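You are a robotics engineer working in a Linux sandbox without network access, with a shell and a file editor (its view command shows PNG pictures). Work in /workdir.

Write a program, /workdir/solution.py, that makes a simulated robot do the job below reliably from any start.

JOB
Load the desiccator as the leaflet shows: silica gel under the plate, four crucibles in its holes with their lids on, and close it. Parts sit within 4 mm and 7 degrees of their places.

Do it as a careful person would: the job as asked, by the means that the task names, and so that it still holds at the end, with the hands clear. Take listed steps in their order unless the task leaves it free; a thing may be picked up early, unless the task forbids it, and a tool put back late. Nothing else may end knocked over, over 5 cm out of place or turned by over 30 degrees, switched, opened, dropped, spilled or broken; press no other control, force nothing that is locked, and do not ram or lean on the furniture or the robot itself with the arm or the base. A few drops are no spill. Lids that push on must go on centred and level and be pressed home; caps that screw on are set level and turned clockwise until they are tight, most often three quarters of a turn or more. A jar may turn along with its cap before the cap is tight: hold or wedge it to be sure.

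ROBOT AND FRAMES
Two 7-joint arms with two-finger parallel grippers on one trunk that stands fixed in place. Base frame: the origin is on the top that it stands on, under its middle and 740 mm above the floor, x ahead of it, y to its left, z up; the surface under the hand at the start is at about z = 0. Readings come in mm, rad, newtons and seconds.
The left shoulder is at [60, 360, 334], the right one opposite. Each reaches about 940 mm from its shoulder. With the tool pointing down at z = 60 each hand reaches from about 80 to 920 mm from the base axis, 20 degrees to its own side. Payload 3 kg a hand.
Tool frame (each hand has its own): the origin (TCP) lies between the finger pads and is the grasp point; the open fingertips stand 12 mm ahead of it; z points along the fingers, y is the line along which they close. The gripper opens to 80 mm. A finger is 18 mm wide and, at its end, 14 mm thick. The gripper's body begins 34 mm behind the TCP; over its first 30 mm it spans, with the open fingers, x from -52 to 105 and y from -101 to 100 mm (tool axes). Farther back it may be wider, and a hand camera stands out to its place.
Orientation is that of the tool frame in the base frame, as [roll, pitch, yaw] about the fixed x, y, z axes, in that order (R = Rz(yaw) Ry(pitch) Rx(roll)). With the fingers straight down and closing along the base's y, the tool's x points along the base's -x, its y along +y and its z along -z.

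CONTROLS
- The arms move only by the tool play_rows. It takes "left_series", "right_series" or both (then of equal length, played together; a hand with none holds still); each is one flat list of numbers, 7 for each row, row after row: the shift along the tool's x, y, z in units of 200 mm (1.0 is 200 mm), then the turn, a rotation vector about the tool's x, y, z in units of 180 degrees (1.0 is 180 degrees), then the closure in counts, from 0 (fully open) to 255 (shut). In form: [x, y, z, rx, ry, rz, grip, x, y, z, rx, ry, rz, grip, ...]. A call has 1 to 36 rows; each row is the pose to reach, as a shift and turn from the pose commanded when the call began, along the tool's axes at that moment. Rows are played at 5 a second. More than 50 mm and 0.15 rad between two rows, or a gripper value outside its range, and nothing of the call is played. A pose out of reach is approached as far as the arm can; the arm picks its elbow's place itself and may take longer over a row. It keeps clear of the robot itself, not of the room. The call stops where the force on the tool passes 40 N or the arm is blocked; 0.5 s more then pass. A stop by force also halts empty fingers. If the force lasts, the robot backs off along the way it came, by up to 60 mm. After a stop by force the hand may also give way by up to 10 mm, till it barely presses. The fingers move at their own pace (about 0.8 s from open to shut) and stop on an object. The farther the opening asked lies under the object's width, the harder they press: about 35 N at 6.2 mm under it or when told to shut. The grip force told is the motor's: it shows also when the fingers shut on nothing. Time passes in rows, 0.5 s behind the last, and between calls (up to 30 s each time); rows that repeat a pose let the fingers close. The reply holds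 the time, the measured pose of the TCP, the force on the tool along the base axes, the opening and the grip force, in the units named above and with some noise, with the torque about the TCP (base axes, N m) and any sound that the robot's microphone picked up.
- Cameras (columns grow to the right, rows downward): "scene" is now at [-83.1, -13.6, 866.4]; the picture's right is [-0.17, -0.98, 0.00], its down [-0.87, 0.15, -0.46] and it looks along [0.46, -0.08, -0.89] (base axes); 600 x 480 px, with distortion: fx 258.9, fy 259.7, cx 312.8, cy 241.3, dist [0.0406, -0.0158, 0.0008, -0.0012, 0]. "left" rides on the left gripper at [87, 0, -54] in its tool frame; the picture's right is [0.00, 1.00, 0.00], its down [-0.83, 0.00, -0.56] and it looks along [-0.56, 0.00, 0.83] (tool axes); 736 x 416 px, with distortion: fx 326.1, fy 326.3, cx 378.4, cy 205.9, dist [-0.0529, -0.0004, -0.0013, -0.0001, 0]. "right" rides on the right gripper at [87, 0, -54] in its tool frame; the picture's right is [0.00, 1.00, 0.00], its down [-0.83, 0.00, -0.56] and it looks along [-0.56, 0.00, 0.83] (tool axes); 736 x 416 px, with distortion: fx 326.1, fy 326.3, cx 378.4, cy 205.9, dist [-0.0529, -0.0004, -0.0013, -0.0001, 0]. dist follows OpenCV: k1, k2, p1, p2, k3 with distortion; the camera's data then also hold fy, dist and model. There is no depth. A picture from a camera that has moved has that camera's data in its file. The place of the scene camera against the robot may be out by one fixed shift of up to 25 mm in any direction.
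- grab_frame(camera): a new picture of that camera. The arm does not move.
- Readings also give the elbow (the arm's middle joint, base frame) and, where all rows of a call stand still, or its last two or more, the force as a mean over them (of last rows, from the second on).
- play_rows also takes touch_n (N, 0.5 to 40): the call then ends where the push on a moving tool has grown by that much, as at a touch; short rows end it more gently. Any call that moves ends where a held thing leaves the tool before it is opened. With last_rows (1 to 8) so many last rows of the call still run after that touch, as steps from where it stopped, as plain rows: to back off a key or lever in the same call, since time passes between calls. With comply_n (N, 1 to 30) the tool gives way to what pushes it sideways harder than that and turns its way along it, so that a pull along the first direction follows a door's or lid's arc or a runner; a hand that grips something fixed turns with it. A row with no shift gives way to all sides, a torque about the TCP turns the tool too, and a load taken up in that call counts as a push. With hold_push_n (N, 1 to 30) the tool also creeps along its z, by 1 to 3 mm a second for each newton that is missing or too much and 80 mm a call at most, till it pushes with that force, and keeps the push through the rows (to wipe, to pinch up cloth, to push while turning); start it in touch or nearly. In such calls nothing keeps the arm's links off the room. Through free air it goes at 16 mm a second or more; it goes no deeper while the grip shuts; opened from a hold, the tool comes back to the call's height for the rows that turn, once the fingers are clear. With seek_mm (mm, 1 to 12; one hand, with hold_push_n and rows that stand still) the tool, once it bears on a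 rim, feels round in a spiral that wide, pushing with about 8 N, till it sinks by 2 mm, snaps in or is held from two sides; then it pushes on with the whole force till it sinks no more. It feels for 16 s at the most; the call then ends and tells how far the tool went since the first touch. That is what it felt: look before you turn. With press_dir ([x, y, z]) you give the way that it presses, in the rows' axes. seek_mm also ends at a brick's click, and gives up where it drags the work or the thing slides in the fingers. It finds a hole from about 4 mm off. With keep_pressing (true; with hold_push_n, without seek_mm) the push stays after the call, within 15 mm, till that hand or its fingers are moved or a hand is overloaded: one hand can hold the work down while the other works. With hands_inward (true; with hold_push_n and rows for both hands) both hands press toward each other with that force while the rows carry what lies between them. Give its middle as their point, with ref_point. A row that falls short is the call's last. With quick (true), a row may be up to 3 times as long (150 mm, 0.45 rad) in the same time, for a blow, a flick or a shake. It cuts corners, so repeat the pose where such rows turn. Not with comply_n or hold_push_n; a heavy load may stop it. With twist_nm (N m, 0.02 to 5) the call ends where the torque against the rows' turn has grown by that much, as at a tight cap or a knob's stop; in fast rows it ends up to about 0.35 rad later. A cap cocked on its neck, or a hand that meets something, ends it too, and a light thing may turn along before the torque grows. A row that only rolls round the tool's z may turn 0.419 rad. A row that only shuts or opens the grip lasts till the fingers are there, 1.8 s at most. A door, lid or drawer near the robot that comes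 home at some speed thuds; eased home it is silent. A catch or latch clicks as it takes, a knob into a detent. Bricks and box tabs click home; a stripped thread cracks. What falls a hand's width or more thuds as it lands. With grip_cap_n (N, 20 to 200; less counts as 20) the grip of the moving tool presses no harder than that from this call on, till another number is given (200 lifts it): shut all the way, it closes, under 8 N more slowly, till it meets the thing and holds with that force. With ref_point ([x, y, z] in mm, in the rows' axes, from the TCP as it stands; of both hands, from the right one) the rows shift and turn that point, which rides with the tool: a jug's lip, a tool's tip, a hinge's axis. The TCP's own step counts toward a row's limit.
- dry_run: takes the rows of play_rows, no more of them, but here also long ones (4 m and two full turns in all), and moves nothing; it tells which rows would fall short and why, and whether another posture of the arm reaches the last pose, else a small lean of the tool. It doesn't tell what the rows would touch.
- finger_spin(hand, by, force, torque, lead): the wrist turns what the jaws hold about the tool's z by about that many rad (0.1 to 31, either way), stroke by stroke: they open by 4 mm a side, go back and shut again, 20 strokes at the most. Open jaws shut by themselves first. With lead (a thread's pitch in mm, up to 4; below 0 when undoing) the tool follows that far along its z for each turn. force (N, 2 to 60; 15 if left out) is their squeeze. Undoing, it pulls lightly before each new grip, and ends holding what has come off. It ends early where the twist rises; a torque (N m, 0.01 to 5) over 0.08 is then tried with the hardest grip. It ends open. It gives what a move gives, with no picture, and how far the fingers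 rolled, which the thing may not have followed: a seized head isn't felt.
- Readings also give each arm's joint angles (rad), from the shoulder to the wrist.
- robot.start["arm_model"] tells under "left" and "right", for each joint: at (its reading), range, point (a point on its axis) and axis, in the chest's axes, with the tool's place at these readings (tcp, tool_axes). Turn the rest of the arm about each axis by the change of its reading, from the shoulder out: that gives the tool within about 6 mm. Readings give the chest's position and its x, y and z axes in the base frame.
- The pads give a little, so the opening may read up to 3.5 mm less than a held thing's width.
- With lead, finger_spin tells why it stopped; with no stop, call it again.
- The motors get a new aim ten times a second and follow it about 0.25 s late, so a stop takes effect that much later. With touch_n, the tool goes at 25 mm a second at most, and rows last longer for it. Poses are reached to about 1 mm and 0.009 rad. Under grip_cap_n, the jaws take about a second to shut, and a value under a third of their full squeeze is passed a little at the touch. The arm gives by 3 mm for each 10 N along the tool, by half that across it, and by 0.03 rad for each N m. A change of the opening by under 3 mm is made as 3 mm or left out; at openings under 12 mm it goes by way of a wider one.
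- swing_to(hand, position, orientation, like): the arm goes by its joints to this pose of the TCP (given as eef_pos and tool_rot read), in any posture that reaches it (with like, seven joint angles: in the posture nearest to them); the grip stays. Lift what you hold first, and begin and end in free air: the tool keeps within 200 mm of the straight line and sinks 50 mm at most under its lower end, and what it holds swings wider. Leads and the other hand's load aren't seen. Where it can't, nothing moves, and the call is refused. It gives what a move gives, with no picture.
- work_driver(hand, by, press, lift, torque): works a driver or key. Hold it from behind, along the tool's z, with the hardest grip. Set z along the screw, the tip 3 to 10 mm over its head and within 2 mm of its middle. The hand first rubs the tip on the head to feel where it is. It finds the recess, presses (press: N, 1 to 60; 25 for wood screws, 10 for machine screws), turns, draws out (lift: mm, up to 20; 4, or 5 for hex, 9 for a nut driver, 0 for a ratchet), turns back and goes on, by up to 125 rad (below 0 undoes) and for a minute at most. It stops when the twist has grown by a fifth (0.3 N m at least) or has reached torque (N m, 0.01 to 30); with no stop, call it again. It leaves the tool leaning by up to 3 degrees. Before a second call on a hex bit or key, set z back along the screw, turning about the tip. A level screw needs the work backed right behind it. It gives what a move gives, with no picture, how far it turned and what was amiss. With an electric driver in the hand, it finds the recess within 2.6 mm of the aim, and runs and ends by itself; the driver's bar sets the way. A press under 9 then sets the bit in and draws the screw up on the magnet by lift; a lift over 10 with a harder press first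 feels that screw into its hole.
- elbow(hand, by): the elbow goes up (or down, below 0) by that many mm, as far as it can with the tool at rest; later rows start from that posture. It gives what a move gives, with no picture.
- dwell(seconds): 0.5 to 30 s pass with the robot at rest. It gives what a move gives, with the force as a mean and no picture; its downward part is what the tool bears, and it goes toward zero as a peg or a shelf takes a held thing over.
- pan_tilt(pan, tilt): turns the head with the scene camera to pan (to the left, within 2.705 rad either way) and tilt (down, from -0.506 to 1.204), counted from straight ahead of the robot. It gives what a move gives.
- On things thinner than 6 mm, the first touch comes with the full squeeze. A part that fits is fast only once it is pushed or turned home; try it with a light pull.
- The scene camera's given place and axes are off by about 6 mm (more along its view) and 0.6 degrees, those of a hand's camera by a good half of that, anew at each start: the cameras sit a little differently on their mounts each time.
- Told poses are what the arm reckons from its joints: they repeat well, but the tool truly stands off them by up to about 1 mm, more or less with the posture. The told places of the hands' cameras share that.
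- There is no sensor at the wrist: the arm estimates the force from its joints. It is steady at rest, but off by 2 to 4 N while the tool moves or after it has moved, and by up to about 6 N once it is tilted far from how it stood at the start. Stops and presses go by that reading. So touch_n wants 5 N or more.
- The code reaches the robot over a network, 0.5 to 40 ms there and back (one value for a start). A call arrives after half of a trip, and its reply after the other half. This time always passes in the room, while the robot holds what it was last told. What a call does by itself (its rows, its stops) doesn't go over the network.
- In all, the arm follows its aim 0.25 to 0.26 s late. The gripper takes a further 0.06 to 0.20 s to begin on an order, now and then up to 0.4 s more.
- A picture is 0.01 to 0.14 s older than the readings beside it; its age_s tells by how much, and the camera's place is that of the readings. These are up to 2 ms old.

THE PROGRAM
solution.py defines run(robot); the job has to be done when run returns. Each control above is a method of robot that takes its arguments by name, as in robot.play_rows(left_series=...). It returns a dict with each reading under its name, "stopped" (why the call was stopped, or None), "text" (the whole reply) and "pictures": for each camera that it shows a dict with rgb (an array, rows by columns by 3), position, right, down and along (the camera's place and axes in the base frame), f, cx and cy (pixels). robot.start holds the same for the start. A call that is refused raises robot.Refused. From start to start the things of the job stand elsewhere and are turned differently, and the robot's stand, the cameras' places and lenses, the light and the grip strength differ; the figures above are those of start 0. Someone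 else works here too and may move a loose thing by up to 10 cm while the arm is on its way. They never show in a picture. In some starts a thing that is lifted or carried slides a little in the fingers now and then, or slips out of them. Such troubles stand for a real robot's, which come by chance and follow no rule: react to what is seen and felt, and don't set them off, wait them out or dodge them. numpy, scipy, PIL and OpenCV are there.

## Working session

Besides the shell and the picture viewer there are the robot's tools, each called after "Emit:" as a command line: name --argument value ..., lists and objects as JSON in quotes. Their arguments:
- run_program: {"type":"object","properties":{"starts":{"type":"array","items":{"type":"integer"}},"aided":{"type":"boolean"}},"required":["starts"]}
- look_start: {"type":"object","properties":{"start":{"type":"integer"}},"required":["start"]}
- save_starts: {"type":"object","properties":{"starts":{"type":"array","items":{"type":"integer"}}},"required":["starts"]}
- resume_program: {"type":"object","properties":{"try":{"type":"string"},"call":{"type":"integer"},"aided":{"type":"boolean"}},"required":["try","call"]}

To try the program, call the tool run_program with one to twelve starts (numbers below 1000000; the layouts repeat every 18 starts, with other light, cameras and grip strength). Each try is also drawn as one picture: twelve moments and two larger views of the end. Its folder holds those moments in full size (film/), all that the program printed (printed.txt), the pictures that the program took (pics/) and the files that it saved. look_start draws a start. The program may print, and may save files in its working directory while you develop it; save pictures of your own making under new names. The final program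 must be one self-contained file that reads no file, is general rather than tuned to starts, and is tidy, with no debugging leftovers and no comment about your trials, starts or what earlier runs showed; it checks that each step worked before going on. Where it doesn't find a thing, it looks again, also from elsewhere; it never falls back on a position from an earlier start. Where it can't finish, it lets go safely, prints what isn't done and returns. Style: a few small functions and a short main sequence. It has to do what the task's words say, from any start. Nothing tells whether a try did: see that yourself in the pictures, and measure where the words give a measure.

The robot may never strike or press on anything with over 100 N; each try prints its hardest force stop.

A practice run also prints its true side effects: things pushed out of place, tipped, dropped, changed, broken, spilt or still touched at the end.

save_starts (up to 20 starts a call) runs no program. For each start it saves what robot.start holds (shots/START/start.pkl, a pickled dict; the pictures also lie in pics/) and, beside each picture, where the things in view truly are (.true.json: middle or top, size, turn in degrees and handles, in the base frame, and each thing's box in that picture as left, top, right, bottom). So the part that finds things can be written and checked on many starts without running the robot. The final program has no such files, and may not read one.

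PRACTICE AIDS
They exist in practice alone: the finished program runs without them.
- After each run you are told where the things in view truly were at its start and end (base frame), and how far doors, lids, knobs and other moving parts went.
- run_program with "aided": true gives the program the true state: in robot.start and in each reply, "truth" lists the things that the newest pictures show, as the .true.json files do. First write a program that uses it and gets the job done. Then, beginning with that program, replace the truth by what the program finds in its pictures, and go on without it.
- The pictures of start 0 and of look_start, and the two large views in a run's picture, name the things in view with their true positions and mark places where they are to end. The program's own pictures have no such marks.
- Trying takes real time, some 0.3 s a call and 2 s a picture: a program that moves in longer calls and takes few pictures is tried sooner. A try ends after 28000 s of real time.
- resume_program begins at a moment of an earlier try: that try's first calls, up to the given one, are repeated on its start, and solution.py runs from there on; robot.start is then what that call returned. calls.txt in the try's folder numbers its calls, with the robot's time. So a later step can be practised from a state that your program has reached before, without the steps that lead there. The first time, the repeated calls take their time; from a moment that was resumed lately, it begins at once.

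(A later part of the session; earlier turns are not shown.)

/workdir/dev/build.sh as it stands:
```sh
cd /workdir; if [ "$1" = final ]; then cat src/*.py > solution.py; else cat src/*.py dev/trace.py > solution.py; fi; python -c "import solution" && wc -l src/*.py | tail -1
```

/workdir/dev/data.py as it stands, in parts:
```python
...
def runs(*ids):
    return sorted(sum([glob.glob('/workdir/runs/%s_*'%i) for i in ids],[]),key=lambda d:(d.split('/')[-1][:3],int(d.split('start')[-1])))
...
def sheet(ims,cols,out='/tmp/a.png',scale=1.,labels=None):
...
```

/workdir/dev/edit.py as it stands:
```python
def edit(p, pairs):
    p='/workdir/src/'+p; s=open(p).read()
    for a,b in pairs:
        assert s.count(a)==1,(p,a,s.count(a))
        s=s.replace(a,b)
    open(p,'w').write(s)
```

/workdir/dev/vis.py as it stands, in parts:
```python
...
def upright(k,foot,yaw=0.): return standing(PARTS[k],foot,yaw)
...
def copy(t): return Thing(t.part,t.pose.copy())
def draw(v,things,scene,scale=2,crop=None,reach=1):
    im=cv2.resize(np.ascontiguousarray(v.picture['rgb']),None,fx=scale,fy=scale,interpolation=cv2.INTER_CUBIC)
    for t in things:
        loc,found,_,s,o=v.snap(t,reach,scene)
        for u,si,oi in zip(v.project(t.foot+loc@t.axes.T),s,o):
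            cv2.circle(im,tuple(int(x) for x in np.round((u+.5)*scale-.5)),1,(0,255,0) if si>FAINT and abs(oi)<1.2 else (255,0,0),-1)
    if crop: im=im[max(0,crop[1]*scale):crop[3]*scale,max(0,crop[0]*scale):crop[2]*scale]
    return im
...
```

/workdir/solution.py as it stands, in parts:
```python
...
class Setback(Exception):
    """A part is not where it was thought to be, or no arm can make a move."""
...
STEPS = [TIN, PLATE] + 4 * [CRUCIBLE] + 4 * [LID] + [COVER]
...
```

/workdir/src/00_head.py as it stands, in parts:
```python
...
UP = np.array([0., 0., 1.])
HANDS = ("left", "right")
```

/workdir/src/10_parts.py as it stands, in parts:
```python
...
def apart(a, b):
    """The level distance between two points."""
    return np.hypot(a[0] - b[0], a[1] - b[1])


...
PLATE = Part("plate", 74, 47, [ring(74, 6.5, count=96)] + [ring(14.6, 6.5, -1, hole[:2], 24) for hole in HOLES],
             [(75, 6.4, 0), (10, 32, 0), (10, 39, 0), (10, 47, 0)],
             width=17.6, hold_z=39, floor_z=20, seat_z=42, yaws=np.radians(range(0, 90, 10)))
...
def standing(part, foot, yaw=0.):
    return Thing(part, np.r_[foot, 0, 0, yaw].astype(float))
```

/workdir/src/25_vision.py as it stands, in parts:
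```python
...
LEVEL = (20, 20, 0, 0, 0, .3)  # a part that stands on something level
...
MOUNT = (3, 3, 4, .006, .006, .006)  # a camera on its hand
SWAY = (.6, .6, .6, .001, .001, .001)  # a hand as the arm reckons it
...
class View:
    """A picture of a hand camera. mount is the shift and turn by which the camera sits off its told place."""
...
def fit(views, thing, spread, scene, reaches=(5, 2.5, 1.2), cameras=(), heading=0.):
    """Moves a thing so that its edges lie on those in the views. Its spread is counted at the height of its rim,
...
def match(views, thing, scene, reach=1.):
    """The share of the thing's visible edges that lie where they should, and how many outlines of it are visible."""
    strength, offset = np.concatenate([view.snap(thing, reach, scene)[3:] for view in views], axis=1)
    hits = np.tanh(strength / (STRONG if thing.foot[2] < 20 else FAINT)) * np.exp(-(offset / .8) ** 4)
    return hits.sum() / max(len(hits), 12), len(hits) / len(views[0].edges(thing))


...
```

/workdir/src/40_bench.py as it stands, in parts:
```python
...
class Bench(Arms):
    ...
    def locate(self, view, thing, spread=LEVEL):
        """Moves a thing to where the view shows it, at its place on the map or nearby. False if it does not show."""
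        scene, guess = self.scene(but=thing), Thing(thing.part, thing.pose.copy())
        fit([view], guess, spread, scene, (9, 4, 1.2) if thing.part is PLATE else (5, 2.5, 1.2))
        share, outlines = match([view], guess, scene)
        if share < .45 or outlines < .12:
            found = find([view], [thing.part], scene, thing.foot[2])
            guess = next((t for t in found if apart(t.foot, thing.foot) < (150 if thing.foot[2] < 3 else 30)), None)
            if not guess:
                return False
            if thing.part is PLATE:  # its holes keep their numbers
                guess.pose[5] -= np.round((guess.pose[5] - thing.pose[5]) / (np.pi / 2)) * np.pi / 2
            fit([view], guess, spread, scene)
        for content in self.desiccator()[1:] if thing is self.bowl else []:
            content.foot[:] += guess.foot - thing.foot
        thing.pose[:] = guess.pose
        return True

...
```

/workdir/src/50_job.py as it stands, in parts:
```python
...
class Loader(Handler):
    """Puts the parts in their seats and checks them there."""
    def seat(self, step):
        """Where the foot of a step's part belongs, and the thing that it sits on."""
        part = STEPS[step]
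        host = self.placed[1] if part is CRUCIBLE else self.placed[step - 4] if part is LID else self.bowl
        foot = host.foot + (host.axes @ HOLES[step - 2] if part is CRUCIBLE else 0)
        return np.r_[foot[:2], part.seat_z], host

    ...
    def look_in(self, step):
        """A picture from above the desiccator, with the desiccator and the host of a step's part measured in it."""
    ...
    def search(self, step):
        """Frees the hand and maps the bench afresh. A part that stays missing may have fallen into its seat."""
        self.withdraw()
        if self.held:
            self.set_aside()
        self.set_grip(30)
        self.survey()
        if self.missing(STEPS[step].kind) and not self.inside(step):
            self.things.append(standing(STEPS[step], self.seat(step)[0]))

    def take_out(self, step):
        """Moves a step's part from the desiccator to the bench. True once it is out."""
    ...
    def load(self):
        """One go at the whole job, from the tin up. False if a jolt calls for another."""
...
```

```bash
cd /workdir && cat > dev/flange_share2.py <<'EOF'
"""Share of the flange that shows in the real pictures taken with the plate in hand."""
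import sys,json,os; sys.path.insert(0,'/workdir/dev')
from vis import *
FAR=np.array([[0,0,5000.,1]])
def views(d,mounts):
    out=[]
    for f in sorted(glob.glob(d+'/pics/*.png'),key=lambda f:int(os.path.basename(f).split('_')[0])):
        if os.path.basename(f).startswith('000'): continue
        p={k:(np.array(v) if isinstance(v,list) else v) for k,v in json.load(open(f[:-4]+'.json')).items()}
        p['rgb']=cv2.imread(f)[...,::-1].copy(); h=f[:-4].split('_')[-1]
        v=View(p,mounts[h],FAR); v.file=os.path.basename(f)
        v.cam=np.array([p['right'],p['down'],p['along']]).T@np.array([[0,1,0],[-.83,0,-.56],[-.56,0,.83]])
        v.tcp=p['position']-v.cam@[87,0,-54]; out.append(v)
    return out
ims,labels=[],[]
for d in runs(*sys.argv[1:]):
    mounts={h:np.zeros(6) for h in HANDS}; V=views(d,mounts)
    bowl=upright('bowl',[*V[6].tcp[:2],0])
    fit(V[6:7],bowl,LEVEL,[],(12,5,2))
    C=[v for v in V[6:12]]
    fit(C,bowl,LEVEL,[],(12,5,2,1),[(m,MOUNT) for m in mounts.values()]+[(v.sway,SWAY) for v in C])
    for v in V[12:]:
        if abs(v.tcp[2]-235)>6 or apart(v.tcp,bowl.foot)>55: continue
        best=None
        for yaw in np.radians(range(0,90,10)):
            p=standing(PLATE,v.tcp-42*UP,yaw); fit([v],p,(1,1,3,.05,.05,.2),[]); s=match([v],p,[])[0]
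            if best is None or s>best[0]: best=(s,p)
        if best[0]<.6: continue
        p=best[1]; b=upright('bowl',[*v.tcp[:2],0]); before=match([v],b,[p])
        fit([v],b,LEVEL,[p]); 
        print(d[14:],v.file,'plate %.2f'%best[0],(p.foot-v.tcp).round(1),'flange before',np.round(before,2),'after',np.round(match([v],b,[p]),3),'bowl-tcp (tool)',((b.foot-v.tcp)@v.cam)[:2].round(1),'mount',np.round(v.mount[:3],1),np.round(v.mount[3:],3))
        if d[-4:] in('1012','2010','1008','1009'): ims.append(draw(v,[b,p],[p],1)); labels.append(d[-4:]+' '+v.file)
sheet(ims,2,labels=labels)
EOF
time python dev/flange_share2.py 047 048
```

```text
047_start1008 128_left.png plate 0.75 [ -1.4  -0.4 -41.9] flange before [0.85 0.12] after [1.   0.12] bowl-tcp (tool) [ 1.  -0.3] mount [1.1 2.5 5.4] [-0.01  0.    0.  ]
047_start1009 121_right.png plate 0.68 [ -0.2   0.9 -40.6] flange before [0.41 0.22] after [0.95 0.21] bowl-tcp (tool) [1.5 1.8] mount [-1.6 -3.3  4.8] [-0.01  0.    0.  ]
047_start1010 104_right.png plate 0.73 [  0.3   0.7 -45.2] flange before [0.88 0.23] after [1.   0.23] bowl-tcp (tool) [ 1.4 -0.8] mount [-1.4 -2.5  3.8] [-0.  0.  0.]
047_start1011 107_left.png plate 0.78 [ -0.2  -0.2 -42.1] flange before [0.99 0.23] after [1.   0.24] bowl-tcp (tool) [0.9 0.3] mount [ 1.5 -3.2  3.2] [-0.01  0.01  0.  ]
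047_start1012 151_right.png plate 0.74 [ -0.1   0.4 -41.7] flange before [0.35 0.13] after [1.   0.13] bowl-tcp (tool) [1.2 1.2] mount [0.2 2.3 8.6] [-0.  0.  0.]
047_start1012 205_left.png plate 0.74 [ -0.4  -1.5 -42.7] flange before [0.24 0.21] after [0.96 0.21] bowl-tcp (tool) [0.5 0.6] mount [ 1.  -3.6  5. ] [-0.  0.  0.]
047_start1013 102_right.png plate 0.69 [ -0.2  -1.7 -41.9] flange before [0.4  0.21] after [0.87 0.2 ] bowl-tcp (tool) [ 3.2 -0. ] mount [-0.9  0.2  0.4] [-0.  0.  0.]
047_start1014 102_left.png plate 0.69 [  0.5   1.1 -42.7] flange before [0.26 0.17] after [0.95 0.18] bowl-tcp (tool) [-0.8 -0.2] mount [3.  5.5 1.8] [-0.  0. -0.]
047_start1015 105_right.png plate 0.63 [ -0.1  -1.5 -42. ] flange before [0.3  0.21] after [0.93 0.21] bowl-tcp (tool) [ 2.5 -0.7] mount [ 4.3 -0.2  0.4] [-0.    0.01  0.  ]
047_start1016 116_left.png plate 0.73 [ -0.2  -1.4 -42.1] flange before [0.57 0.19] after [0.92 0.19] bowl-tcp (tool) [1.5 1.4] mount [ 1.7  2.5 -1.5] [-0.  0.  0.]
047_start1017 106_left.png plate 0.75 [ -1.5  -1.5 -41.9] flange before [0.58 0.28] after [0.99 0.28] bowl-tcp (tool) [ 2.5 -0.8] mount [ 1.7 -2.9 -8.4] [-0.  0.  0.]
047_start1018 142_right.png plate 0.68 [ -0.3  -0.5 -41.9] flange before [0.42 0.27] after [0.98 0.26] bowl-tcp (tool) [0.2 0.7] mount [-1.  -2.9 -3. ] [-0.01  0.    0.  ]
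047_start1019 102_right.png plate 0.71 [  0.   -0.1 -42. ] flange before [0.95 0.27] after [0.97 0.28] bowl-tcp (tool) [1.5 0.2] mount [ 2.  -5.   1.1] [-0.    0.01  0.  ]
048_start1020 155_left.png plate 0.76 [ -0.8  -0.6 -42.5] flange before [0.83 0.27] after [0.95 0.26] bowl-tcp (tool) [ 1.5 -1.9] mount [-1.4 -4.  -1.3] [-0.  0.  0.]
048_start1021 100_right.png plate 0.73 [ -0.3   0.1 -42.3] flange before [0.31 0.23] after [0.95 0.22] bowl-tcp (tool) [1.2 0.6] mount [-1.1 -2.2  4.3] [0. 0. 0.]
048_start1022 102_right.png plate 0.78 [ -0.2   0.1 -42. ] flange before [0.68 0.19] after [0.92 0.2 ] bowl-tcp (tool) [0.7 1. ] mount [-0.7 -1.9  7.6] [-0. -0. -0.]
048_start1023 135_left.png plate 0.78 [ -0.9  -0.3 -42.6] flange before [0.77 0.15] after [1.   0.15] bowl-tcp (tool) [ 1.4 -0.5] mount [-1.   0.4  6.7] [-0.01  0.    0.  ]
048_start1024 106_left.png plate 0.76 [ -0.4  -0.9 -42.3] flange before [0.3  0.22] after [0.97 0.21] bowl-tcp (tool) [1.4 1.2] mount [ 1.3 -0.9  3. ] [ 0. -0. -0.]
048_start1025 100_right.png plate 0.68 [ -0.3  -1.9 -42. ] flange before [0.3  0.19] after [0.96 0.19] bowl-tcp (tool) [ 0.6 -0.5] mount [ 1.5 -1.1  3.4] [-0. -0. -0.]
048_start2000 103_right.png plate 0.76 [ -0.5  -0.9 -41.7] flange before [0.53 0.23] after [0.99 0.21] bowl-tcp (tool) [ 1.1 -2.1] mount [ 2.3 -0.8 -0.8] [-0.    0.01  0.  ]
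048_start2004 102_left.png plate 0.71 [ -0.2  -0.6 -41.9] flange before [0.95 0.24] after [0.94 0.24] bowl-tcp (tool) [ 0.9 -0.2] mount [ 0.2 -2.3  1.3] [0. 0. 0.]
048_start2006 117_left.png plate 0.76 [ -0.3  -1.  -42. ] flange before [0.48 0.26] after [0.94 0.26] bowl-tcp (tool) [ 2.9 -1.1] mount [ 0.7 -4.2 -0.3] [0.   0.01 0.  ]
048_start2010 103_left.png plate 0.72 [ -0.3  -0.8 -42.1] flange before [0.06 0.12] after [0.98 0.13] bowl-tcp (tool) [ 3.9 -0.9] mount [1.1 1.7 6.9] [-0.  0.  0.]
048_start2010 169_left.png plate 0.74 [  0.2  -0.7 -41.7] flange before [0.02 0.13] after [0.17 0.14] bowl-tcp (tool) [ 1.6 -3.4] mount [1.1 1.7 6.9] [-0.  0.  0.]
048_start2013 135_left.png plate 0.80 [ -0.6  -0.6 -41.8] flange before [0.62 0.19] after [0.97 0.2 ] bowl-tcp (tool) [2.3 0.5] mount [1.8 0.6 2.5] [-0.01  0.    0.  ]
048_start2016 127_left.png plate 0.74 [ -1.1  -0.3 -42.1] flange before [0.98 0.2 ] after [0.99 0.2 ] bowl-tcp (tool) [ 1.  -0.6] mount [ 1.3 -0.4  3.8] [0.   0.01 0.  ]
real	2m46.866s
user	2m57.067s
sys	0m0.772s
```

View /tmp/a.png

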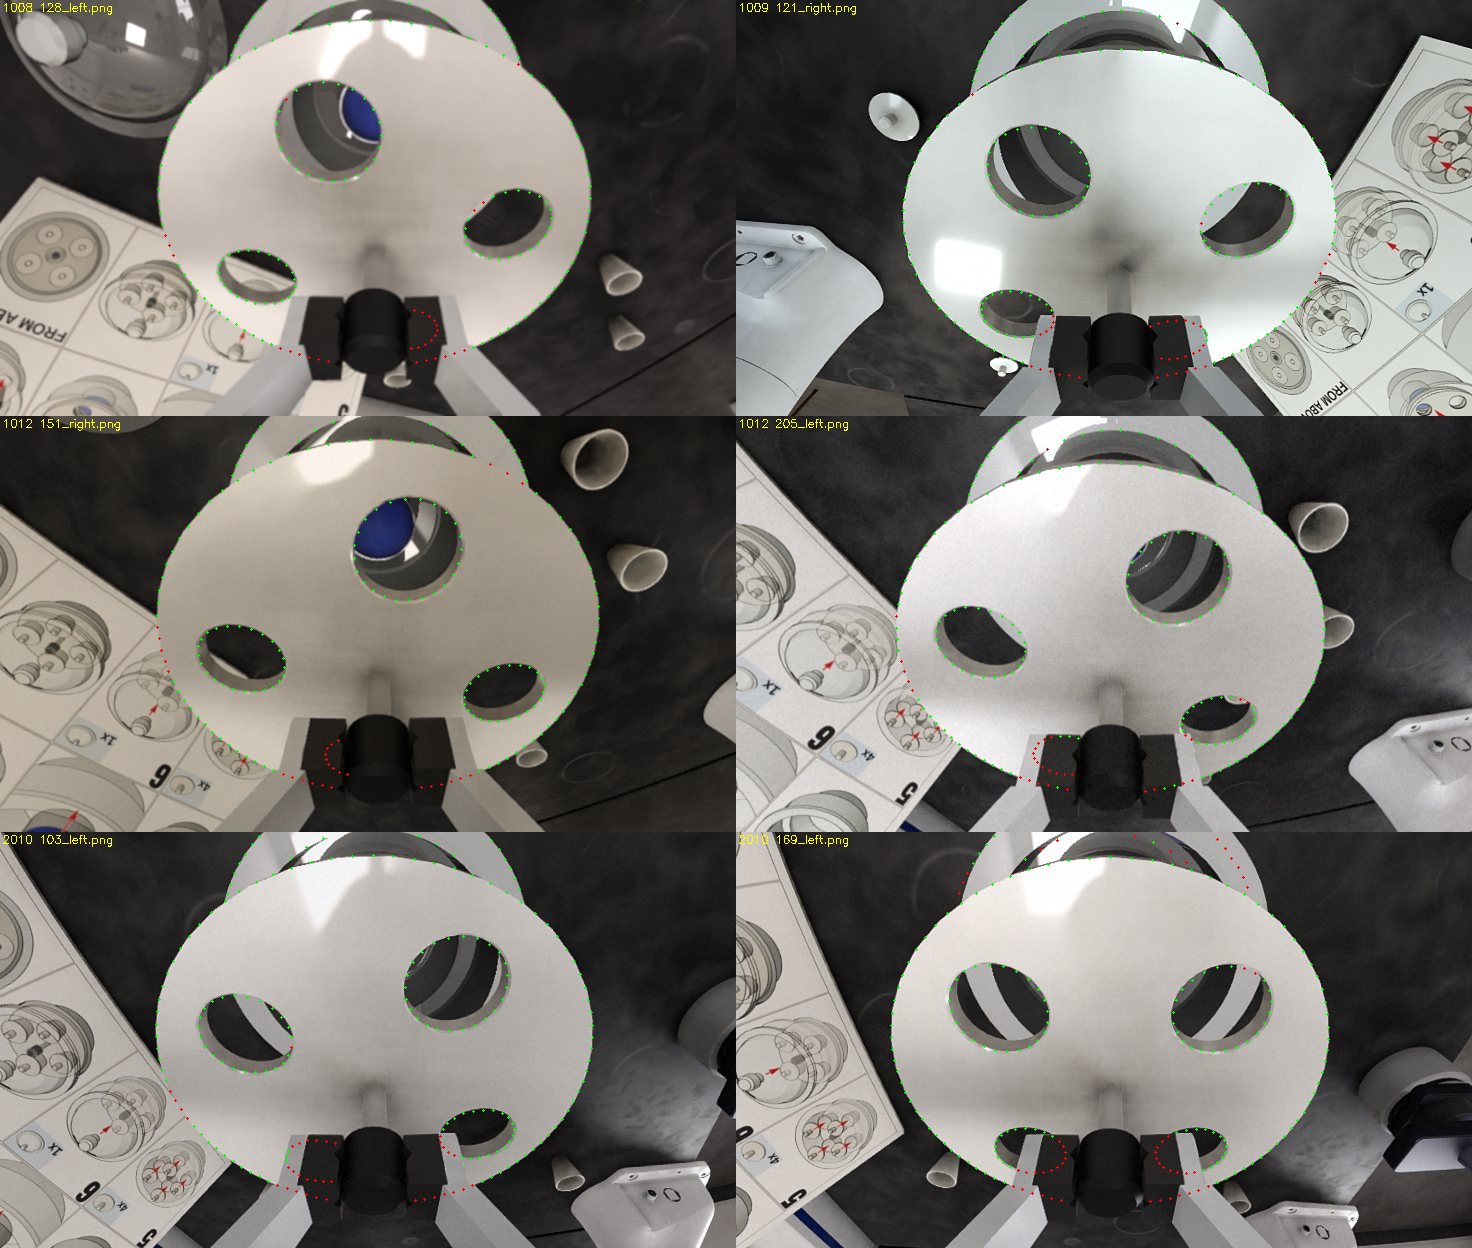

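```bash
cd /workdir && cat dev/trace.py && for s in 1012 2010; do echo == $s; grep -n -i "plate" runs/049_start$s/printed.txt | head -20; done
```

```text
# ======== development tracing
import time as _time, pickle as _pickle, traceback as _tb
_KIND={'glass desiccator':'bowl','silica gel tin':'tin','porcelain plate':'plate','crucible':'crucible','crucible lid':'lid','desiccator lid':'cover'}
_run = run
def _name(t): return t.kind + ('/%.0f' % np.degrees(t.part.fallen) if t.part.fallen else '')
def run(robot):
    np.set_printoptions(precision=1, suppress=True, linewidth=200)
    out = open('out.txt', 'w'); LOG = []; stack = []; state = {}; spent = {}; t0 = _time.time()
    def P(*a): print(*a, file=out, flush=True)
    grab = robot.grab_frame
    class Robot:
        def __getattr__(self, k):
            f = getattr(robot, k)
            if k not in ('play_rows', 'swing_to', 'dry_run'): return f
            def g(**a):
                t = _time.time()
                try: return f(**a)
                finally: spent[k] = spent.get(k, 0) + _time.time() - t; state['n'] = state.get('n', 0) + 1
            return g
        def grab_frame(self, camera):
            t = _time.time(); r = grab(camera=camera); spent['pic'] = spent.get('pic', 0) + _time.time() - t; state['n'] = state.get('n', 0) + 1; A = state['A']
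            state['truth'] = r.get('truth', [])
            LOG.append(dict(tag='/'.join(stack), hand=camera, pic={k: v for k, v in r['pictures'][camera].items() if k != 'rgb'}, truth=state['truth'],
                read={k: v for k, v in A.read.items() if k not in ('pictures', 'truth', 'arm_model')}, mounts={h: m.copy() for h, m in A.mounts.items()},
                things=[(_name(t), t.pose.copy()) for t in A.things], leaflet=A.leaflet and A.leaflet.pose.copy(), held=A.held and (_name(A.held), A.held.pose.copy())))
            return r
    def true(thing):
        c = [t for t in state.get('truth', []) if _KIND.get(t['name']) == thing.kind]
        mid = thing.foot + thing.axes[:, 2] * thing.part.height / 2
        return min(c, key=lambda t: np.linalg.norm(t['centre'] - mid)) if c else None
    def err(thing):
        t = true(thing); return t and (thing.foot + thing.axes[:, 2] * thing.part.height / 2 - t['centre'], t['tilt'])
    def wrap(name, after=None):
        f = getattr(Loader, name)
        def g(A, *a, **k):
            state['A'] = A; stack.append(name + ''.join(':' + x.kind for x in a if isinstance(x, Thing)))
            try: r = f(A, *a, **k)
            except (Setback, Jolt, robot.Refused) as e:
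                if not getattr(e, 'told', 0): e.told = 1; P('!!', type(e).__name__, str(e)[:150], '/'.join(stack), A.active and A.pose()[0], 't%.0f' % A.read['clock'], 'pic', len(LOG) - 1, 'call', state.get('n'))
                raise
            finally: stack.pop()
            if after: after(A, r, *a, **k)
            return r
        setattr(Loader, name, g)
    def called(A, r, control, **k):
        if r['stopped'] and 'as was asked' not in r['stopped']: P('!! STOP', control, r['stopped'][:400], '/'.join(stack), A.pose()[0], 't%.0f' % r['clock'])
    def surveyed(A, r, *a):
        P('survey t%.0f' % A.read['clock'], len(A.things), 'pic', len(LOG) - 1, 'call', state['n'], ' '.join('%s(%d,%d)%s' % (t.kind[:2], *t.foot[:2], ' FALLEN%.0f yaw %.0f' % tuple(np.degrees([t.part.fallen, t.pose[5]])) if t.part.fallen else '') for t in A.things if t.part.fallen), [(t['name'], t['centre'], t['tilt'], t['yaw']) for t in {t['name'] + str(t['centre']): t for l in LOG[-6:] for t in l['truth'] if t['tilt'] > 10 and t['name'] in _KIND}.values()])
    def sat(A, r, thing, step):
        t, h = true(thing), true(A.seat(step)[1]); seat = A.seat(step)[0]
        tr = t and h and (np.array(t['centre']) - h['centre'] - (seat - A.seat(step)[1].foot))[:2]
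        bad = t and h and (np.linalg.norm(tr) > 3.6 or t['tilt'] > 6)
        if state.get('sat') != id(thing) and id(thing) in state.setdefault('seen', set()) and r and not bad: return
        state.setdefault('seen', set()).add(id(thing)); state['sat'] = id(thing); state.setdefault('keep', []).append(thing)
        P('!! BAD' if bad and r else '  ' if r else '!! no', 'sits', step, thing.kind, thing.foot - seat, 'tilt %.0f' % np.degrees(thing.tilt), 'true', tr, t and t['tilt'], 'pic', len(LOG) - 1)
    def lowered(A, r, foot, axes, *a):
        P('  ' if r else '!! miss', 'lower', A.held.kind, 'dz %.1f' % (A.pose()[0][2] + A.hang(A.pose()[1])[2] - foot[2]), 'touch' if A.read['stopped'] else '', 'held', A.held.foot, np.degrees(A.held.axes[:2, 2]), state.get('helderr'))
    def felt(A, r, view):
        e = err(A.held.moved(*A.pose())); b = err(A.bowl)
        state['helderr'] = e and b and ((e[0] - b[0]) @ A.pose()[1], e[1])
    def closed(A, r, thing, way):
        if not r: P('!! close_in', thing.kind, thing.foot, A.read['stopped'] and 'touch', 'pic', len(LOG) - 1)
    def picked(A, r, thing, *a, **k):
        P('pick', _name(thing), thing.foot, A.active[0], 'lean %.0f' % np.degrees(-np.arcsin(A.held.axes[0, 2])), 'w%.1f' % A.opening, 't%.0f' % A.read['clock'])
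    hooks = dict(call=called, survey=surveyed, sits=sat, lower=lowered, feel_held=felt, close_in=closed, pick=picked,
                 calibrate=lambda A, r, v: P('mounts', *[np.r_[m[:3], np.degrees(m[3:])] for m in A.mounts.values()]),
                 slide_bowl=lambda A, r, g: P('!! slid', g.kind, g.foot, A.bowl.foot, err(A.bowl)), make_room=lambda A, r, t: P('!! made room', t.kind, t.foot), centre=lambda A, r, t: P('!! centred', t.foot - A.bowl.foot))
    for name in ('call survey sits lower feel_held close_in pick calibrate centre put_in set_aside fetch reach take_out clear_ways get_ready look_in slide_bowl make_room').split():
        if hasattr(Loader, name): wrap(name, hooks.get(name))
    try: _run(Robot())
    except Exception: P('CRASH', _tb.format_exc()); raise
    finally:
        _pickle.dump(LOG, open('log.pkl', 'wb')); A = state['A']
        P('END placed', len(A.placed), 't%.0f' % A.read['clock'], 'real %.0f cpu %.0f' % (_time.time() - t0, _time.process_time()), {k: round(v) for k, v in spent.items()}, 'pics', len(LOG))
== 1012
== 2010
```

```bash
cd /workdir && cat > dev/tcps.py <<'EOF'
import sys,json,os,glob,numpy as np
d='/workdir/runs/'+sys.argv[1]; lo,hi=map(int,sys.argv[2:4])
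for f in sorted(glob.glob(d+'/pics/*.json'),key=lambda f:int(os.path.basename(f).split('_')[0])):
    n=int(os.path.basename(f).split('_')[0])
    if lo<=n<=hi:
        p=json.load(open(f)); cam=np.array([p['right'],p['down'],p['along']]).T@np.array([[0,1,0],[-.83,0,-.56],[-.56,0,.83]])
        print(os.path.basename(f)[:-5],(p['position']-cam@[87,0,-54]).round(1),'yaw %.0f'%np.degrees(np.arctan2(-cam[1,0],-cam[0,0])))
EOF
python dev/tcps.py 048_start2010 40 215; echo; python dev/tcps.py 047_start1012 110 235; echo; grep -i -A14 "at the start\|at its start" runs/048_start2010/*.txt | head -40; ls runs/048_start2010; grep -n "plate\|mounts" runs/049_start2010/out.txt | head
```

```text
041_right [ 351.1 -177.6  235. ] yaw 38
045_right [ 351.5 -178.9  235. ] yaw -77
054_left [ 344.8 -174.7  233.8] yaw 136
057_left [ 345.5 -175.7  234.1] yaw -110
061_left [ 346.5 -175.   233.8] yaw 5
070_left [ 163.1 -120.6  146.5] yaw 120
072_left [ 162.5 -120.1   53.2] yaw 120
079_left [ 347.2 -175.6  235.1] yaw 165
088_left [ 346.8 -175.9  235.4] yaw 165
092_left [488.1  24.6 162.3] yaw 165
095_left [488.2  24.7  75.8] yaw 165
103_left [ 347.2 -174.8  235.5] yaw 76
108_left [398.7 121.4 142.2] yaw 150
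122_left [400.6 300.9 400.3] yaw 0
127_left [419.7 419.6 399.3] yaw -90
130_left [519.2 300.1 400. ] yaw 180
138_right [ 401.9 -300.2  400.4] yaw 0
142_right [ 421.  -419.7  400.1] yaw 90
146_right [ 520.9 -300.1  399.8] yaw -180
159_left [400.4 121.9 162.1] yaw 165
161_left [399.7 121.4  76.3] yaw 165
169_left [ 347.4 -171.1  234.8] yaw 90
177_left [ 347.8 -171.4  234.5] yaw 90
181_left [579.6 149.  154.3] yaw 105
183_left [579.3 147.8  66.4] yaw 105
191_left [ 346.6 -175.2  235.2] yaw 135
199_left [ 346.3 -175.   234.5] yaw 135
204_left [213.5  20.9 154.5] yaw 90
207_left [214.5  20.   65.9] yaw 90
215_left [ 346.3 -175.3  235.1] yaw -135

110_left [ 349.9 -127.9  235.2] yaw 165
119_left [ 349.  -128.3  235.2] yaw 165
124_left [282.4  83.2 134.2] yaw -30
137_right [ 350.  -130.1  235. ] yaw 165
141_right [459.9  84.9 162.2] yaw 165
143_right [461.3  84.7  75.9] yaw 165
151_right [ 352.4 -130.9  234.2] yaw 55
156_right [520.6 199.7 141.7] yaw 150
167_right [ 401.9 -300.7  400.2] yaw 0
171_right [ 420.9 -420.5  400. ] yaw 90
174_right [ 520.3 -300.5  399.8] yaw -180
182_left [400.  300.7 399.7] yaw 0
186_left [419.9 419.5 399.9] yaw -90
190_left [519.3 300.4 400.3] yaw -180
194_left [518.8 202.1 162. ] yaw 165
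196_left [519.2 201.8  76. ] yaw 165
205_left [ 351.4 -130.4  235.1] yaw 70
213_left [ 352.  -129.9  234.5] yaw 70
217_left [278.5  79.8 154.6] yaw 75
219_left [278.7  79.6  65.6] yaw 75
228_left [ 349.4 -128.6  235.4] yaw 135

calls.txt
film
film.png
pics
printed.txt
solution.py
1:mounts [ 1.6  1.7  6.4 -0.1  0.1  0.2] [-0.3  0.3  2.  -0.1  0.3 -0.2]
6:pick plate [487.9  23.3   0. ] l lean -0 w17.3 t117
7:   lower plate dz 1.4  held [-0.7  0.2 48.3] [0.6 0.2] (array([-0. ,  0.4, -1.3]), 0)
8:   sits 1 plate [1.1 0.  0. ] tilt 0 true [1. 0.] 0 pic 19
```

```bash
cd /workdir && cat dev/edit.py && cat dev/sum.sh && python - <<'EOF'
import sys; sys.path.insert(0,'/workdir/dev')
from edit import edit
edit('40_bench.py',[("if share < .45 or outlines < .12:","if share < .45 or outlines < .08:")])
edit('50_job.py',[("""            self.things.append(standing(STEPS[step], self.seat(step)[0]))
""","""            self.things.append(standing(STEPS[step], self.seat(step)[0]))
        self.look_in(0)  # the lookouts place the desiccator only roughly
""")])
EOF
cat > dev/inject.py <<'EOF'


# ======== development only: one forced setback on the way to each of these seats
_put_in, _todo = Loader.put_in, {1, 3, 7, 10}
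def _failing(self, step):
    if step in _todo:
        _todo.remove(step); raise Setback("injected")
    return _put_in(self, step)
Loader.put_in = _failing
EOF
cat src/*.py dev/inject.py dev/trace.py > solution.py && python -c "import solution" && cat src/*.py | diff - old/final_24of24.py
```

```text
def edit(p, pairs):
    p='/workdir/src/'+p; s=open(p).read()
    for a,b in pairs:
        assert s.count(a)==1,(p,a,s.count(a))
        s=s.replace(a,b)
    open(p,'w').write(s)
for d in $(ls -d /workdir/runs/$1_* | sort -V); do echo "== $(basename $d)"; grep -E '^(!!|END|CRASH|survey|Trace|  File|[A-Za-z]*Error)' $d/out.txt | cut -c1-${2:-170}; done
783c783
<         if share < .45 or outlines < .08:
---
>         if share < .45 or outlines < .12:
1136d1135
<         self.look_in(0)  # the lookouts place the desiccator only roughly
```

Emit:
run_program --starts '[1008,1012,2010,1023,1016,1022]' --aided true

```text
start 1008: the program ran to its end; ended at 722 s after 561 calls; force stops 0; side effects: none; picture: runs/050_start1008/film.png
truly, at the start (base frame, mm): glass desiccator middle [354.0, -130.0, 46.0], turned 90.0 degrees; silica gel tin middle [500.0, -183.0, 12.0], turned -169.0 degrees; porcelain plate middle [409.0, 69.0, 24.0], turned 16.0 degrees; crucible middle [465.0, 332.0, 19.0], turned -85.0 degrees; crucible lid middle [98.0, -243.0, 12.0], turned -106.0 degrees; crucible middle [182.0, -22.0, 19.0], turned 146.0 degrees; crucible lid middle [181.0, -153.0, 12.0], turned 132.0 degrees; crucible middle [696.0, 93.0, 19.0], turned -38.0 degrees; crucible lid middle [417.0, -547.0, 12.0], turned 61.0 degrees; crucible middle [390.0, 217.0, 19.0], turned 111.0 degrees; desiccator lid middle [401.0, -343.0, 38.0], turned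 82.0 degrees; leaflet middle [694.0, -199.0, 133.0], turned -93.0 degrees
truly, at the end (base frame, mm): glass desiccator middle [354.0, -130.0, 46.0], turned 90.0 degrees; porcelain plate middle [353.0, -130.0, 66.0], turned -89.0 degrees; crucible middle [319.0, -97.0, 50.0], turned 68.0 degrees; crucible lid middle [320.0, -164.0, 75.0], turned -31.0 degrees; crucible middle [385.0, -97.0, 50.0], turned 38.0 degrees; crucible lid middle [386.0, -162.0, 75.0], turned -123.0 degrees; crucible middle [320.0, -164.0, 50.0], turned 82.0 degrees; crucible lid middle [386.0, -97.0, 75.0], turned 153.0 degrees; crucible middle [386.0, -163.0, 50.0], turned 83.0 degrees; crucible lid middle [319.0, -98.0, 75.0], turned 131.0 degrees; desiccator lid middle [354.0, -130.0, 130.0], turned 67.0 degrees
The desiccator is loaded and closed.

start 1012: the program ran to its end; ended at 685 s after 536 calls; force stops 0; side effects: none; picture: runs/050_start1012/film.png
truly, at the start (base frame, mm): glass desiccator middle [350.0, -130.0, 46.0], turned 90.0 degrees; silica gel tin middle [510.0, -137.0, 12.0], turned -31.0 degrees; porcelain plate middle [460.0, 85.0, 24.0], turned 110.0 degrees; crucible middle [361.0, 233.0, 19.0], turned -39.0 degrees; crucible lid middle [173.0, -216.0, 12.0], turned -91.0 degrees; crucible middle [185.0, 29.0, 19.0], turned 40.0 degrees; crucible lid middle [232.0, -337.0, 12.0], turned -156.0 degrees; crucible middle [194.0, -81.0, 19.0], turned 78.0 degrees; crucible middle [636.0, 210.0, 19.0], turned -154.0 degrees; crucible lid middle [389.0, -551.0, 12.0], turned 137.0 degrees; desiccator lid middle [421.0, -378.0, 38.0], turned 100.0 degrees; leaflet middle [692.0, -165.0, 133.0], turned -83.0 degrees
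truly, at the end (base frame, mm): glass desiccator middle [350.0, -130.0, 46.0], turned 90.0 degrees; porcelain plate middle [348.0, -131.0, 66.0], turned 90.0 degrees; crucible middle [381.0, -164.0, 50.0], turned -67.0 degrees; crucible lid middle [380.0, -163.0, 75.0], turned 148.0 degrees; crucible middle [381.0, -97.0, 50.0], turned -97.0 degrees; crucible lid middle [381.0, -97.0, 75.0], turned 27.0 degrees; crucible middle [315.0, -164.0, 51.0], turned 106.0 degrees; crucible lid middle [315.0, -163.0, 75.0], turned 110.0 degrees; crucible middle [315.0, -98.0, 50.0], turned -7.0 degrees; crucible lid middle [315.0, -98.0, 75.0], turned 50.0 degrees; desiccator lid middle [350.0, -130.0, 130.0], turned -154.0 degrees
The desiccator is loaded and closed.

start 2010: the program ran to its end; ended at 766 s after 577 calls; force stops 0; side effects: none; picture: runs/050_start2010/film.png
truly, at the start (base frame, mm): glass desiccator middle [346.0, -177.0, 46.0], turned 89.0 degrees; silica gel tin middle [162.0, -122.0, 12.0], turned -89.0 degrees; porcelain plate middle [488.0, 23.0, 24.0], turned 90.0 degrees; crucible middle [213.0, 18.0, 19.0], turned 24.0 degrees; crucible middle [337.0, -26.0, 19.0], turned 45.0 degrees; crucible lid middle [471.0, -592.0, 12.0], turned 176.0 degrees; crucible middle [165.0, 214.0, 19.0], turned 67.0 degrees; crucible lid middle [315.0, -482.0, 12.0], turned -119.0 degrees; crucible middle [579.0, 146.0, 19.0], turned 171.0 degrees; crucible lid middle [226.0, -321.0, 12.0], turned 8.0 degrees; desiccator lid middle [457.0, -385.0, 38.0], turned 177.0 degrees; leaflet middle [713.0, -124.0, 133.0], turned -92.0 degrees
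truly, at the end (base frame, mm): glass desiccator middle [346.0, -177.0, 46.0], turned 89.0 degrees; porcelain plate middle [348.0, -177.0, 66.0], turned 0.0 degrees; crucible lid middle [315.0, -209.0, 75.0], turned -49.0 degrees; crucible lid middle [381.0, -210.0, 75.0], turned 162.0 degrees; crucible middle [315.0, -143.0, 50.0], turned 37.0 degrees; crucible lid middle [316.0, -144.0, 75.0], turned 134.0 degrees; crucible lid middle [381.0, -144.0, 75.0], turned 35.0 degrees; desiccator lid middle [346.0, -176.0, 130.0], turned 161.0 degrees
The desiccator is loaded and closed.

start 1023: the program ran to its end; ended at 809 s after 615 calls; force stops 0; side effects: none; picture: runs/050_start1023/film.png
truly, at the start (base frame, mm): glass desiccator middle [285.0, -141.0, 46.0], turned 91.0 degrees; silica gel tin middle [101.0, -50.0, 12.0], turned -52.0 degrees; porcelain plate middle [379.0, 54.0, 24.0], turned 93.0 degrees; crucible middle [251.0, 135.0, 19.0], turned -114.0 degrees; crucible lid middle [125.0, -148.0, 12.0], turned -136.0 degrees; crucible middle [600.0, 167.0, 19.0], turned 48.0 degrees; crucible lid middle [303.0, -547.0, 12.0], turned 118.0 degrees; crucible middle [338.0, 281.0, 19.0], turned -19.0 degrees; crucible lid middle [216.0, -335.0, 12.0], turned 97.0 degrees; crucible middle [132.0, 120.0, 19.0], turned 36.0 degrees; desiccator lid middle [391.0, -375.0, 38.0], turned 75.0 degrees; leaflet middle [644.0, -144.0, 133.0], turned -87.0 degrees; bottle cap middle [875.0, -592.0, 197.0], turned -102.0 degrees
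truly, at the end (base frame, mm): glass desiccator middle [285.0, -142.0, 46.0], turned 91.0 degrees; porcelain plate middle [285.0, -142.0, 66.0], turned 1.0 degrees; crucible middle [251.0, -110.0, 50.0], turned 174.0 degrees; crucible lid middle [320.0, -174.0, 75.0], turned 31.0 degrees; crucible lid middle [317.0, -108.0, 75.0], turned -78.0 degrees; crucible lid middle [251.0, -110.0, 75.0], turned -156.0 degrees; crucible lid middle [254.0, -176.0, 75.0], turned -159.0 degrees; desiccator lid middle [284.0, -143.0, 130.0], turned -165.0 degrees
The desiccator is loaded and closed.

start 1016: the program ran to its end; ended at 780 s after 584 calls; force stops 0; side effects: none; picture: runs/050_start1016/film.png
truly, at the start (base frame, mm): glass desiccator middle [251.0, -141.0, 46.0], turned -88.0 degrees; silica gel tin middle [181.0, 46.0, 12.0], turned -49.0 degrees; porcelain plate middle [449.0, 113.0, 24.0], turned 178.0 degrees; crucible middle [398.0, -16.0, 19.0], turned 137.0 degrees; crucible lid middle [521.0, -129.0, 12.0], turned -2.0 degrees; crucible middle [611.0, 198.0, 19.0], turned -92.0 degrees; crucible lid middle [423.0, -145.0, 12.0], turned 131.0 degrees; crucible middle [223.0, 174.0, 19.0], turned 64.0 degrees; crucible lid middle [269.0, -374.0, 12.0], turned -91.0 degrees; crucible middle [313.0, 256.0, 19.0], turned 126.0 degrees; crucible lid middle [175.0, -294.0, 12.0], turned 39.0 degrees; desiccator lid middle [441.0, -363.0, 38.0], turned 93.0 degrees; leaflet middle [684.0, -88.0, 133.0], turned -93.0 degrees
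truly, at the end (base frame, mm): glass desiccator middle [274.0, -106.0, 46.0], turned -86.0 degrees; porcelain plate middle [273.0, -108.0, 66.0], turned 90.0 degrees; crucible lid middle [306.0, -142.0, 75.0], turned 101.0 degrees; crucible lid middle [240.0, -75.0, 75.0], turned -18.0 degrees; crucible lid middle [307.0, -75.0, 75.0], turned 58.0 degrees; crucible middle [240.0, -75.0, 50.0], turned 97.0 degrees; crucible lid middle [240.0, -141.0, 75.0], turned -125.0 degrees; desiccator lid middle [273.0, -106.0, 130.0], turned 153.0 degrees
The desiccator is loaded and closed.

start 1022: the program ran to its end; ended at 705 s after 541 calls; force stops 0; side effects: none; picture: runs/050_start1022/film.png
truly, at the start (base frame, mm): glass desiccator middle [370.0, -154.0, 46.0], turned 5.0 degrees; silica gel tin middle [141.0, 63.0, 12.0], turned -46.0 degrees; porcelain plate middle [468.0, 117.0, 24.0], turned 127.0 degrees; crucible middle [505.0, 322.0, 19.0], turned -126.0 degrees; crucible middle [203.0, -39.0, 19.0], turned 69.0 degrees; crucible lid middle [190.0, -136.0, 12.0], turned 99.0 degrees; crucible middle [230.0, 142.0, 19.0], turned -153.0 degrees; crucible lid middle [158.0, -230.0, 12.0], turned -64.0 degrees; crucible middle [262.0, 39.0, 19.0], turned -34.0 degrees; crucible lid middle [257.0, -511.0, 12.0], turned -90.0 degrees; desiccator lid middle [410.0, -406.0, 38.0], turned 93.0 degrees; leaflet middle [697.0, -116.0, 133.0], turned -91.0 degrees
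truly, at the end (base frame, mm): glass desiccator middle [370.0, -154.0, 46.0], turned 5.0 degrees; porcelain plate middle [371.0, -153.0, 66.0], turned 0.0 degrees; crucible middle [337.0, -186.0, 50.0], turned -158.0 degrees; crucible lid middle [338.0, -185.0, 75.0], turned 121.0 degrees; crucible middle [404.0, -120.0, 50.0], turned -173.0 degrees; crucible lid middle [403.0, -185.0, 75.0], turned -154.0 degrees; crucible middle [404.0, -186.0, 50.0], turned 172.0 degrees; crucible lid middle [403.0, -120.0, 75.0], turned -50.0 degrees; crucible middle [338.0, -119.0, 50.0], turned 112.0 degrees; crucible lid middle [337.0, -120.0, 75.0], turned 164.0 degrees; desiccator lid middle [369.0, -155.0, 130.0], turned -162.0 degrees
The desiccator is loaded and closed.
```

```bash
cd /workdir && bash dev/sum.sh 050 190; python dev/judge.py 050 2>&1 | tail -20; bash dev/build.sh final; md5sum solution.py; tail -5 solution.py
```

```text
== 050_start1008
survey t61 12 pic 11 call 50  []
!! Setback injected put_in [408.1  70.5 161.8] t141 pic 20 call 101
survey t181 12 pic 27 call 138  []
!! Setback injected put_in [180.2 -22.9 154.9] t252 pic 38 call 192
survey t289 12 pic 45 call 227  []
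!! Setback injected put_in [ 417.  -545.8  143.4] t436 pic 67 call 337
survey t482 12 pic 74 call 376  []
!! Setback injected put_in [ 401.6 -342.8  189.9] t653 pic 98 call 500
survey t695 12 pic 105 call 537  []
END placed 11 t722 real 711 cpu 57 {'play_rows': 282, 'swing_to': 276, 'dry_run': 7, 'pic': 64} pics 111
== 050_start1012
survey t61 12 pic 11 call 50  []
!! close_in plate [415.5  84.8   0. ] None pic 17
!! Setback injected put_in [414.8  84.1 161.6] t125 pic 19 call 91
survey t174 12 pic 26 call 133  []
!! Setback injected put_in [183.5  29.3 155.2] t241 pic 37 call 185
survey t284 12 pic 44 call 223  []
!! Setback injected put_in [ 232.1 -337.7  143.9] t434 pic 66 call 333
survey t471 12 pic 73 call 368  []
!! Setback injected put_in [ 421.5 -379.3  189.9] t609 pic 94 call 472
survey t649 12 pic 101 call 507  []
END placed 11 t685 real 679 cpu 46 {'play_rows': 264, 'swing_to': 274, 'dry_run': 7, 'pic': 69} pics 107
== 050_start1016
survey t64 12 pic 11 call 51  []
!! slid lid [ 174.9 -293.9    0. ] [ 273.5 -106.5    0. ] (array([-0.5, -0.5,  0. ]), 0)
!! Setback injected put_in [447.2 111.8 162.2] t137 pic 19 call 95
survey t179 12 pic 26 call 133  []
!! Setback injected put_in [223.  172.9 155.3] t280 pic 37 call 201
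survey t317 12 pic 44 call 236  []
!! Setback injected put_in [ 268.6 -373.5  142.9] t500 pic 69 call 363
survey t541 12 pic 76 call 399  []
!! Setback injected put_in [ 440.  -362.9  189.8] t714 pic 100 call 526
survey t752 12 pic 107 call 560  []
END placed 11 t780 real 754 cpu 60 {'play_rows': 302, 'swing_to': 294, 'dry_run': 7, 'pic': 66} pics 113
== 050_start1022
survey t61 12 pic 11 call 50  []
!! Refused it found no way there; nothing moved put_in/reach/call [141.9  62.9 146.4] t88 pic 13 call 62
!! Setback injected put_in [468.7 116.8 161.7] t117 pic 17 call 83
survey t155 12 pic 24 call 118  []
!! Setback injected put_in [505.2 324.2 153.8] t243 pic 35 call 179
survey t287 12 pic 42 call 216  []
!! Setback injected put_in [ 158.6 -229.3  143.5] t428 pic 64 call 320
survey t465 12 pic 71 call 355  []
!! Setback injected put_in [ 410.7 -405.6  190.4] t628 pic 95 call 477
survey t668 12 pic 102 call 512  []
END placed 11 t705 real 665 cpu 43 {'play_rows': 279, 'swing_to': 254, 'dry_run': 8, 'pic': 65} pics 108
== 050_start1023
survey t64 12 pic 11 call 52  []
!! no sits 0 tin [ 1.2 -2.7  0. ] tilt 0 true [ 2. -3.] 0 pic 19
!! centred [ 0.7 -1.   6. ]
!! Setback injected put_in [378.4  55.6 162.5] t208 pic 27 call 146
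survey t252 12 pic 34 call 184  []
!! Setback injected put_in [338.1 280.1 154.3] t351 pic 45 call 251
survey t395 12 pic 52 call 289  []
!! Setback injected put_in [ 305.3 -545.4  143.5] t560 pic 77 call 414
survey t607 12 pic 84 call 453  []
!! Setback injected put_in [ 392.4 -375.3  190. ] t737 pic 105 call 555
survey t776 12 pic 112 call 590  []
END placed 11 t809 real 782 cpu 54 {'play_rows': 309, 'swing_to': 318, 'dry_run': 8, 'pic': 70} pics 118
== 050_start2010
survey t63 12 pic 11 call 51  []
!! Setback injected put_in [488.2  24.6 162.6] t117 pic 17 call 82
survey t158 12 pic 24 call 119  []
!! miss lower plate dz 6.0 touch held [-0.4 -0.1 41.3] [0.2 0.1] (array([ 0.4,  0.4, -0.9]), 0)
!! Setback injected put_in [213.8  20.4 154.3] t259 pic 36 call 189
survey t302 12 pic 43 call 227  []
!! Setback injected put_in [ 226.2 -321.7  142.4] t487 pic 68 call 357
survey t524 12 pic 75 call 392  []
!! Setback injected put_in [ 459.9 -385.4  190.6] t695 pic 99 call 517
survey t736 12 pic 106 call 553  []
END placed 11 t766 real 726 cpu 49 {'play_rows': 302, 'swing_to': 278, 'dry_run': 7, 'pic': 72} pics 112
tin 6 mm [1.4 1.8 2.2] deg [0. 0. 0.]
plate 6 mm [1.7 2.2 2.2] deg [0. 0. 0.]
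cover 6 mm [1.  1.4 1.4] deg [0. 0. 0.]
cr 6 mm [0.8 1.2 1.4] deg [1. 1. 1.]
lid 6 mm [1.5 1.7 1.7] deg [1. 1. 1.]
 1218 total
a4768cbcbb9ae4a4eef147eb66c3e770  solution.py
        print("The desiccator is loaded and closed.")
    except (Setback, robot.Refused) as why:
        left = [part.kind for step, part in enumerate(STEPS) if step not in loader.placed]
        print(f"Stopped: {why}. Not in place: {', '.join(left)}.")
    loader.stand_down()
```

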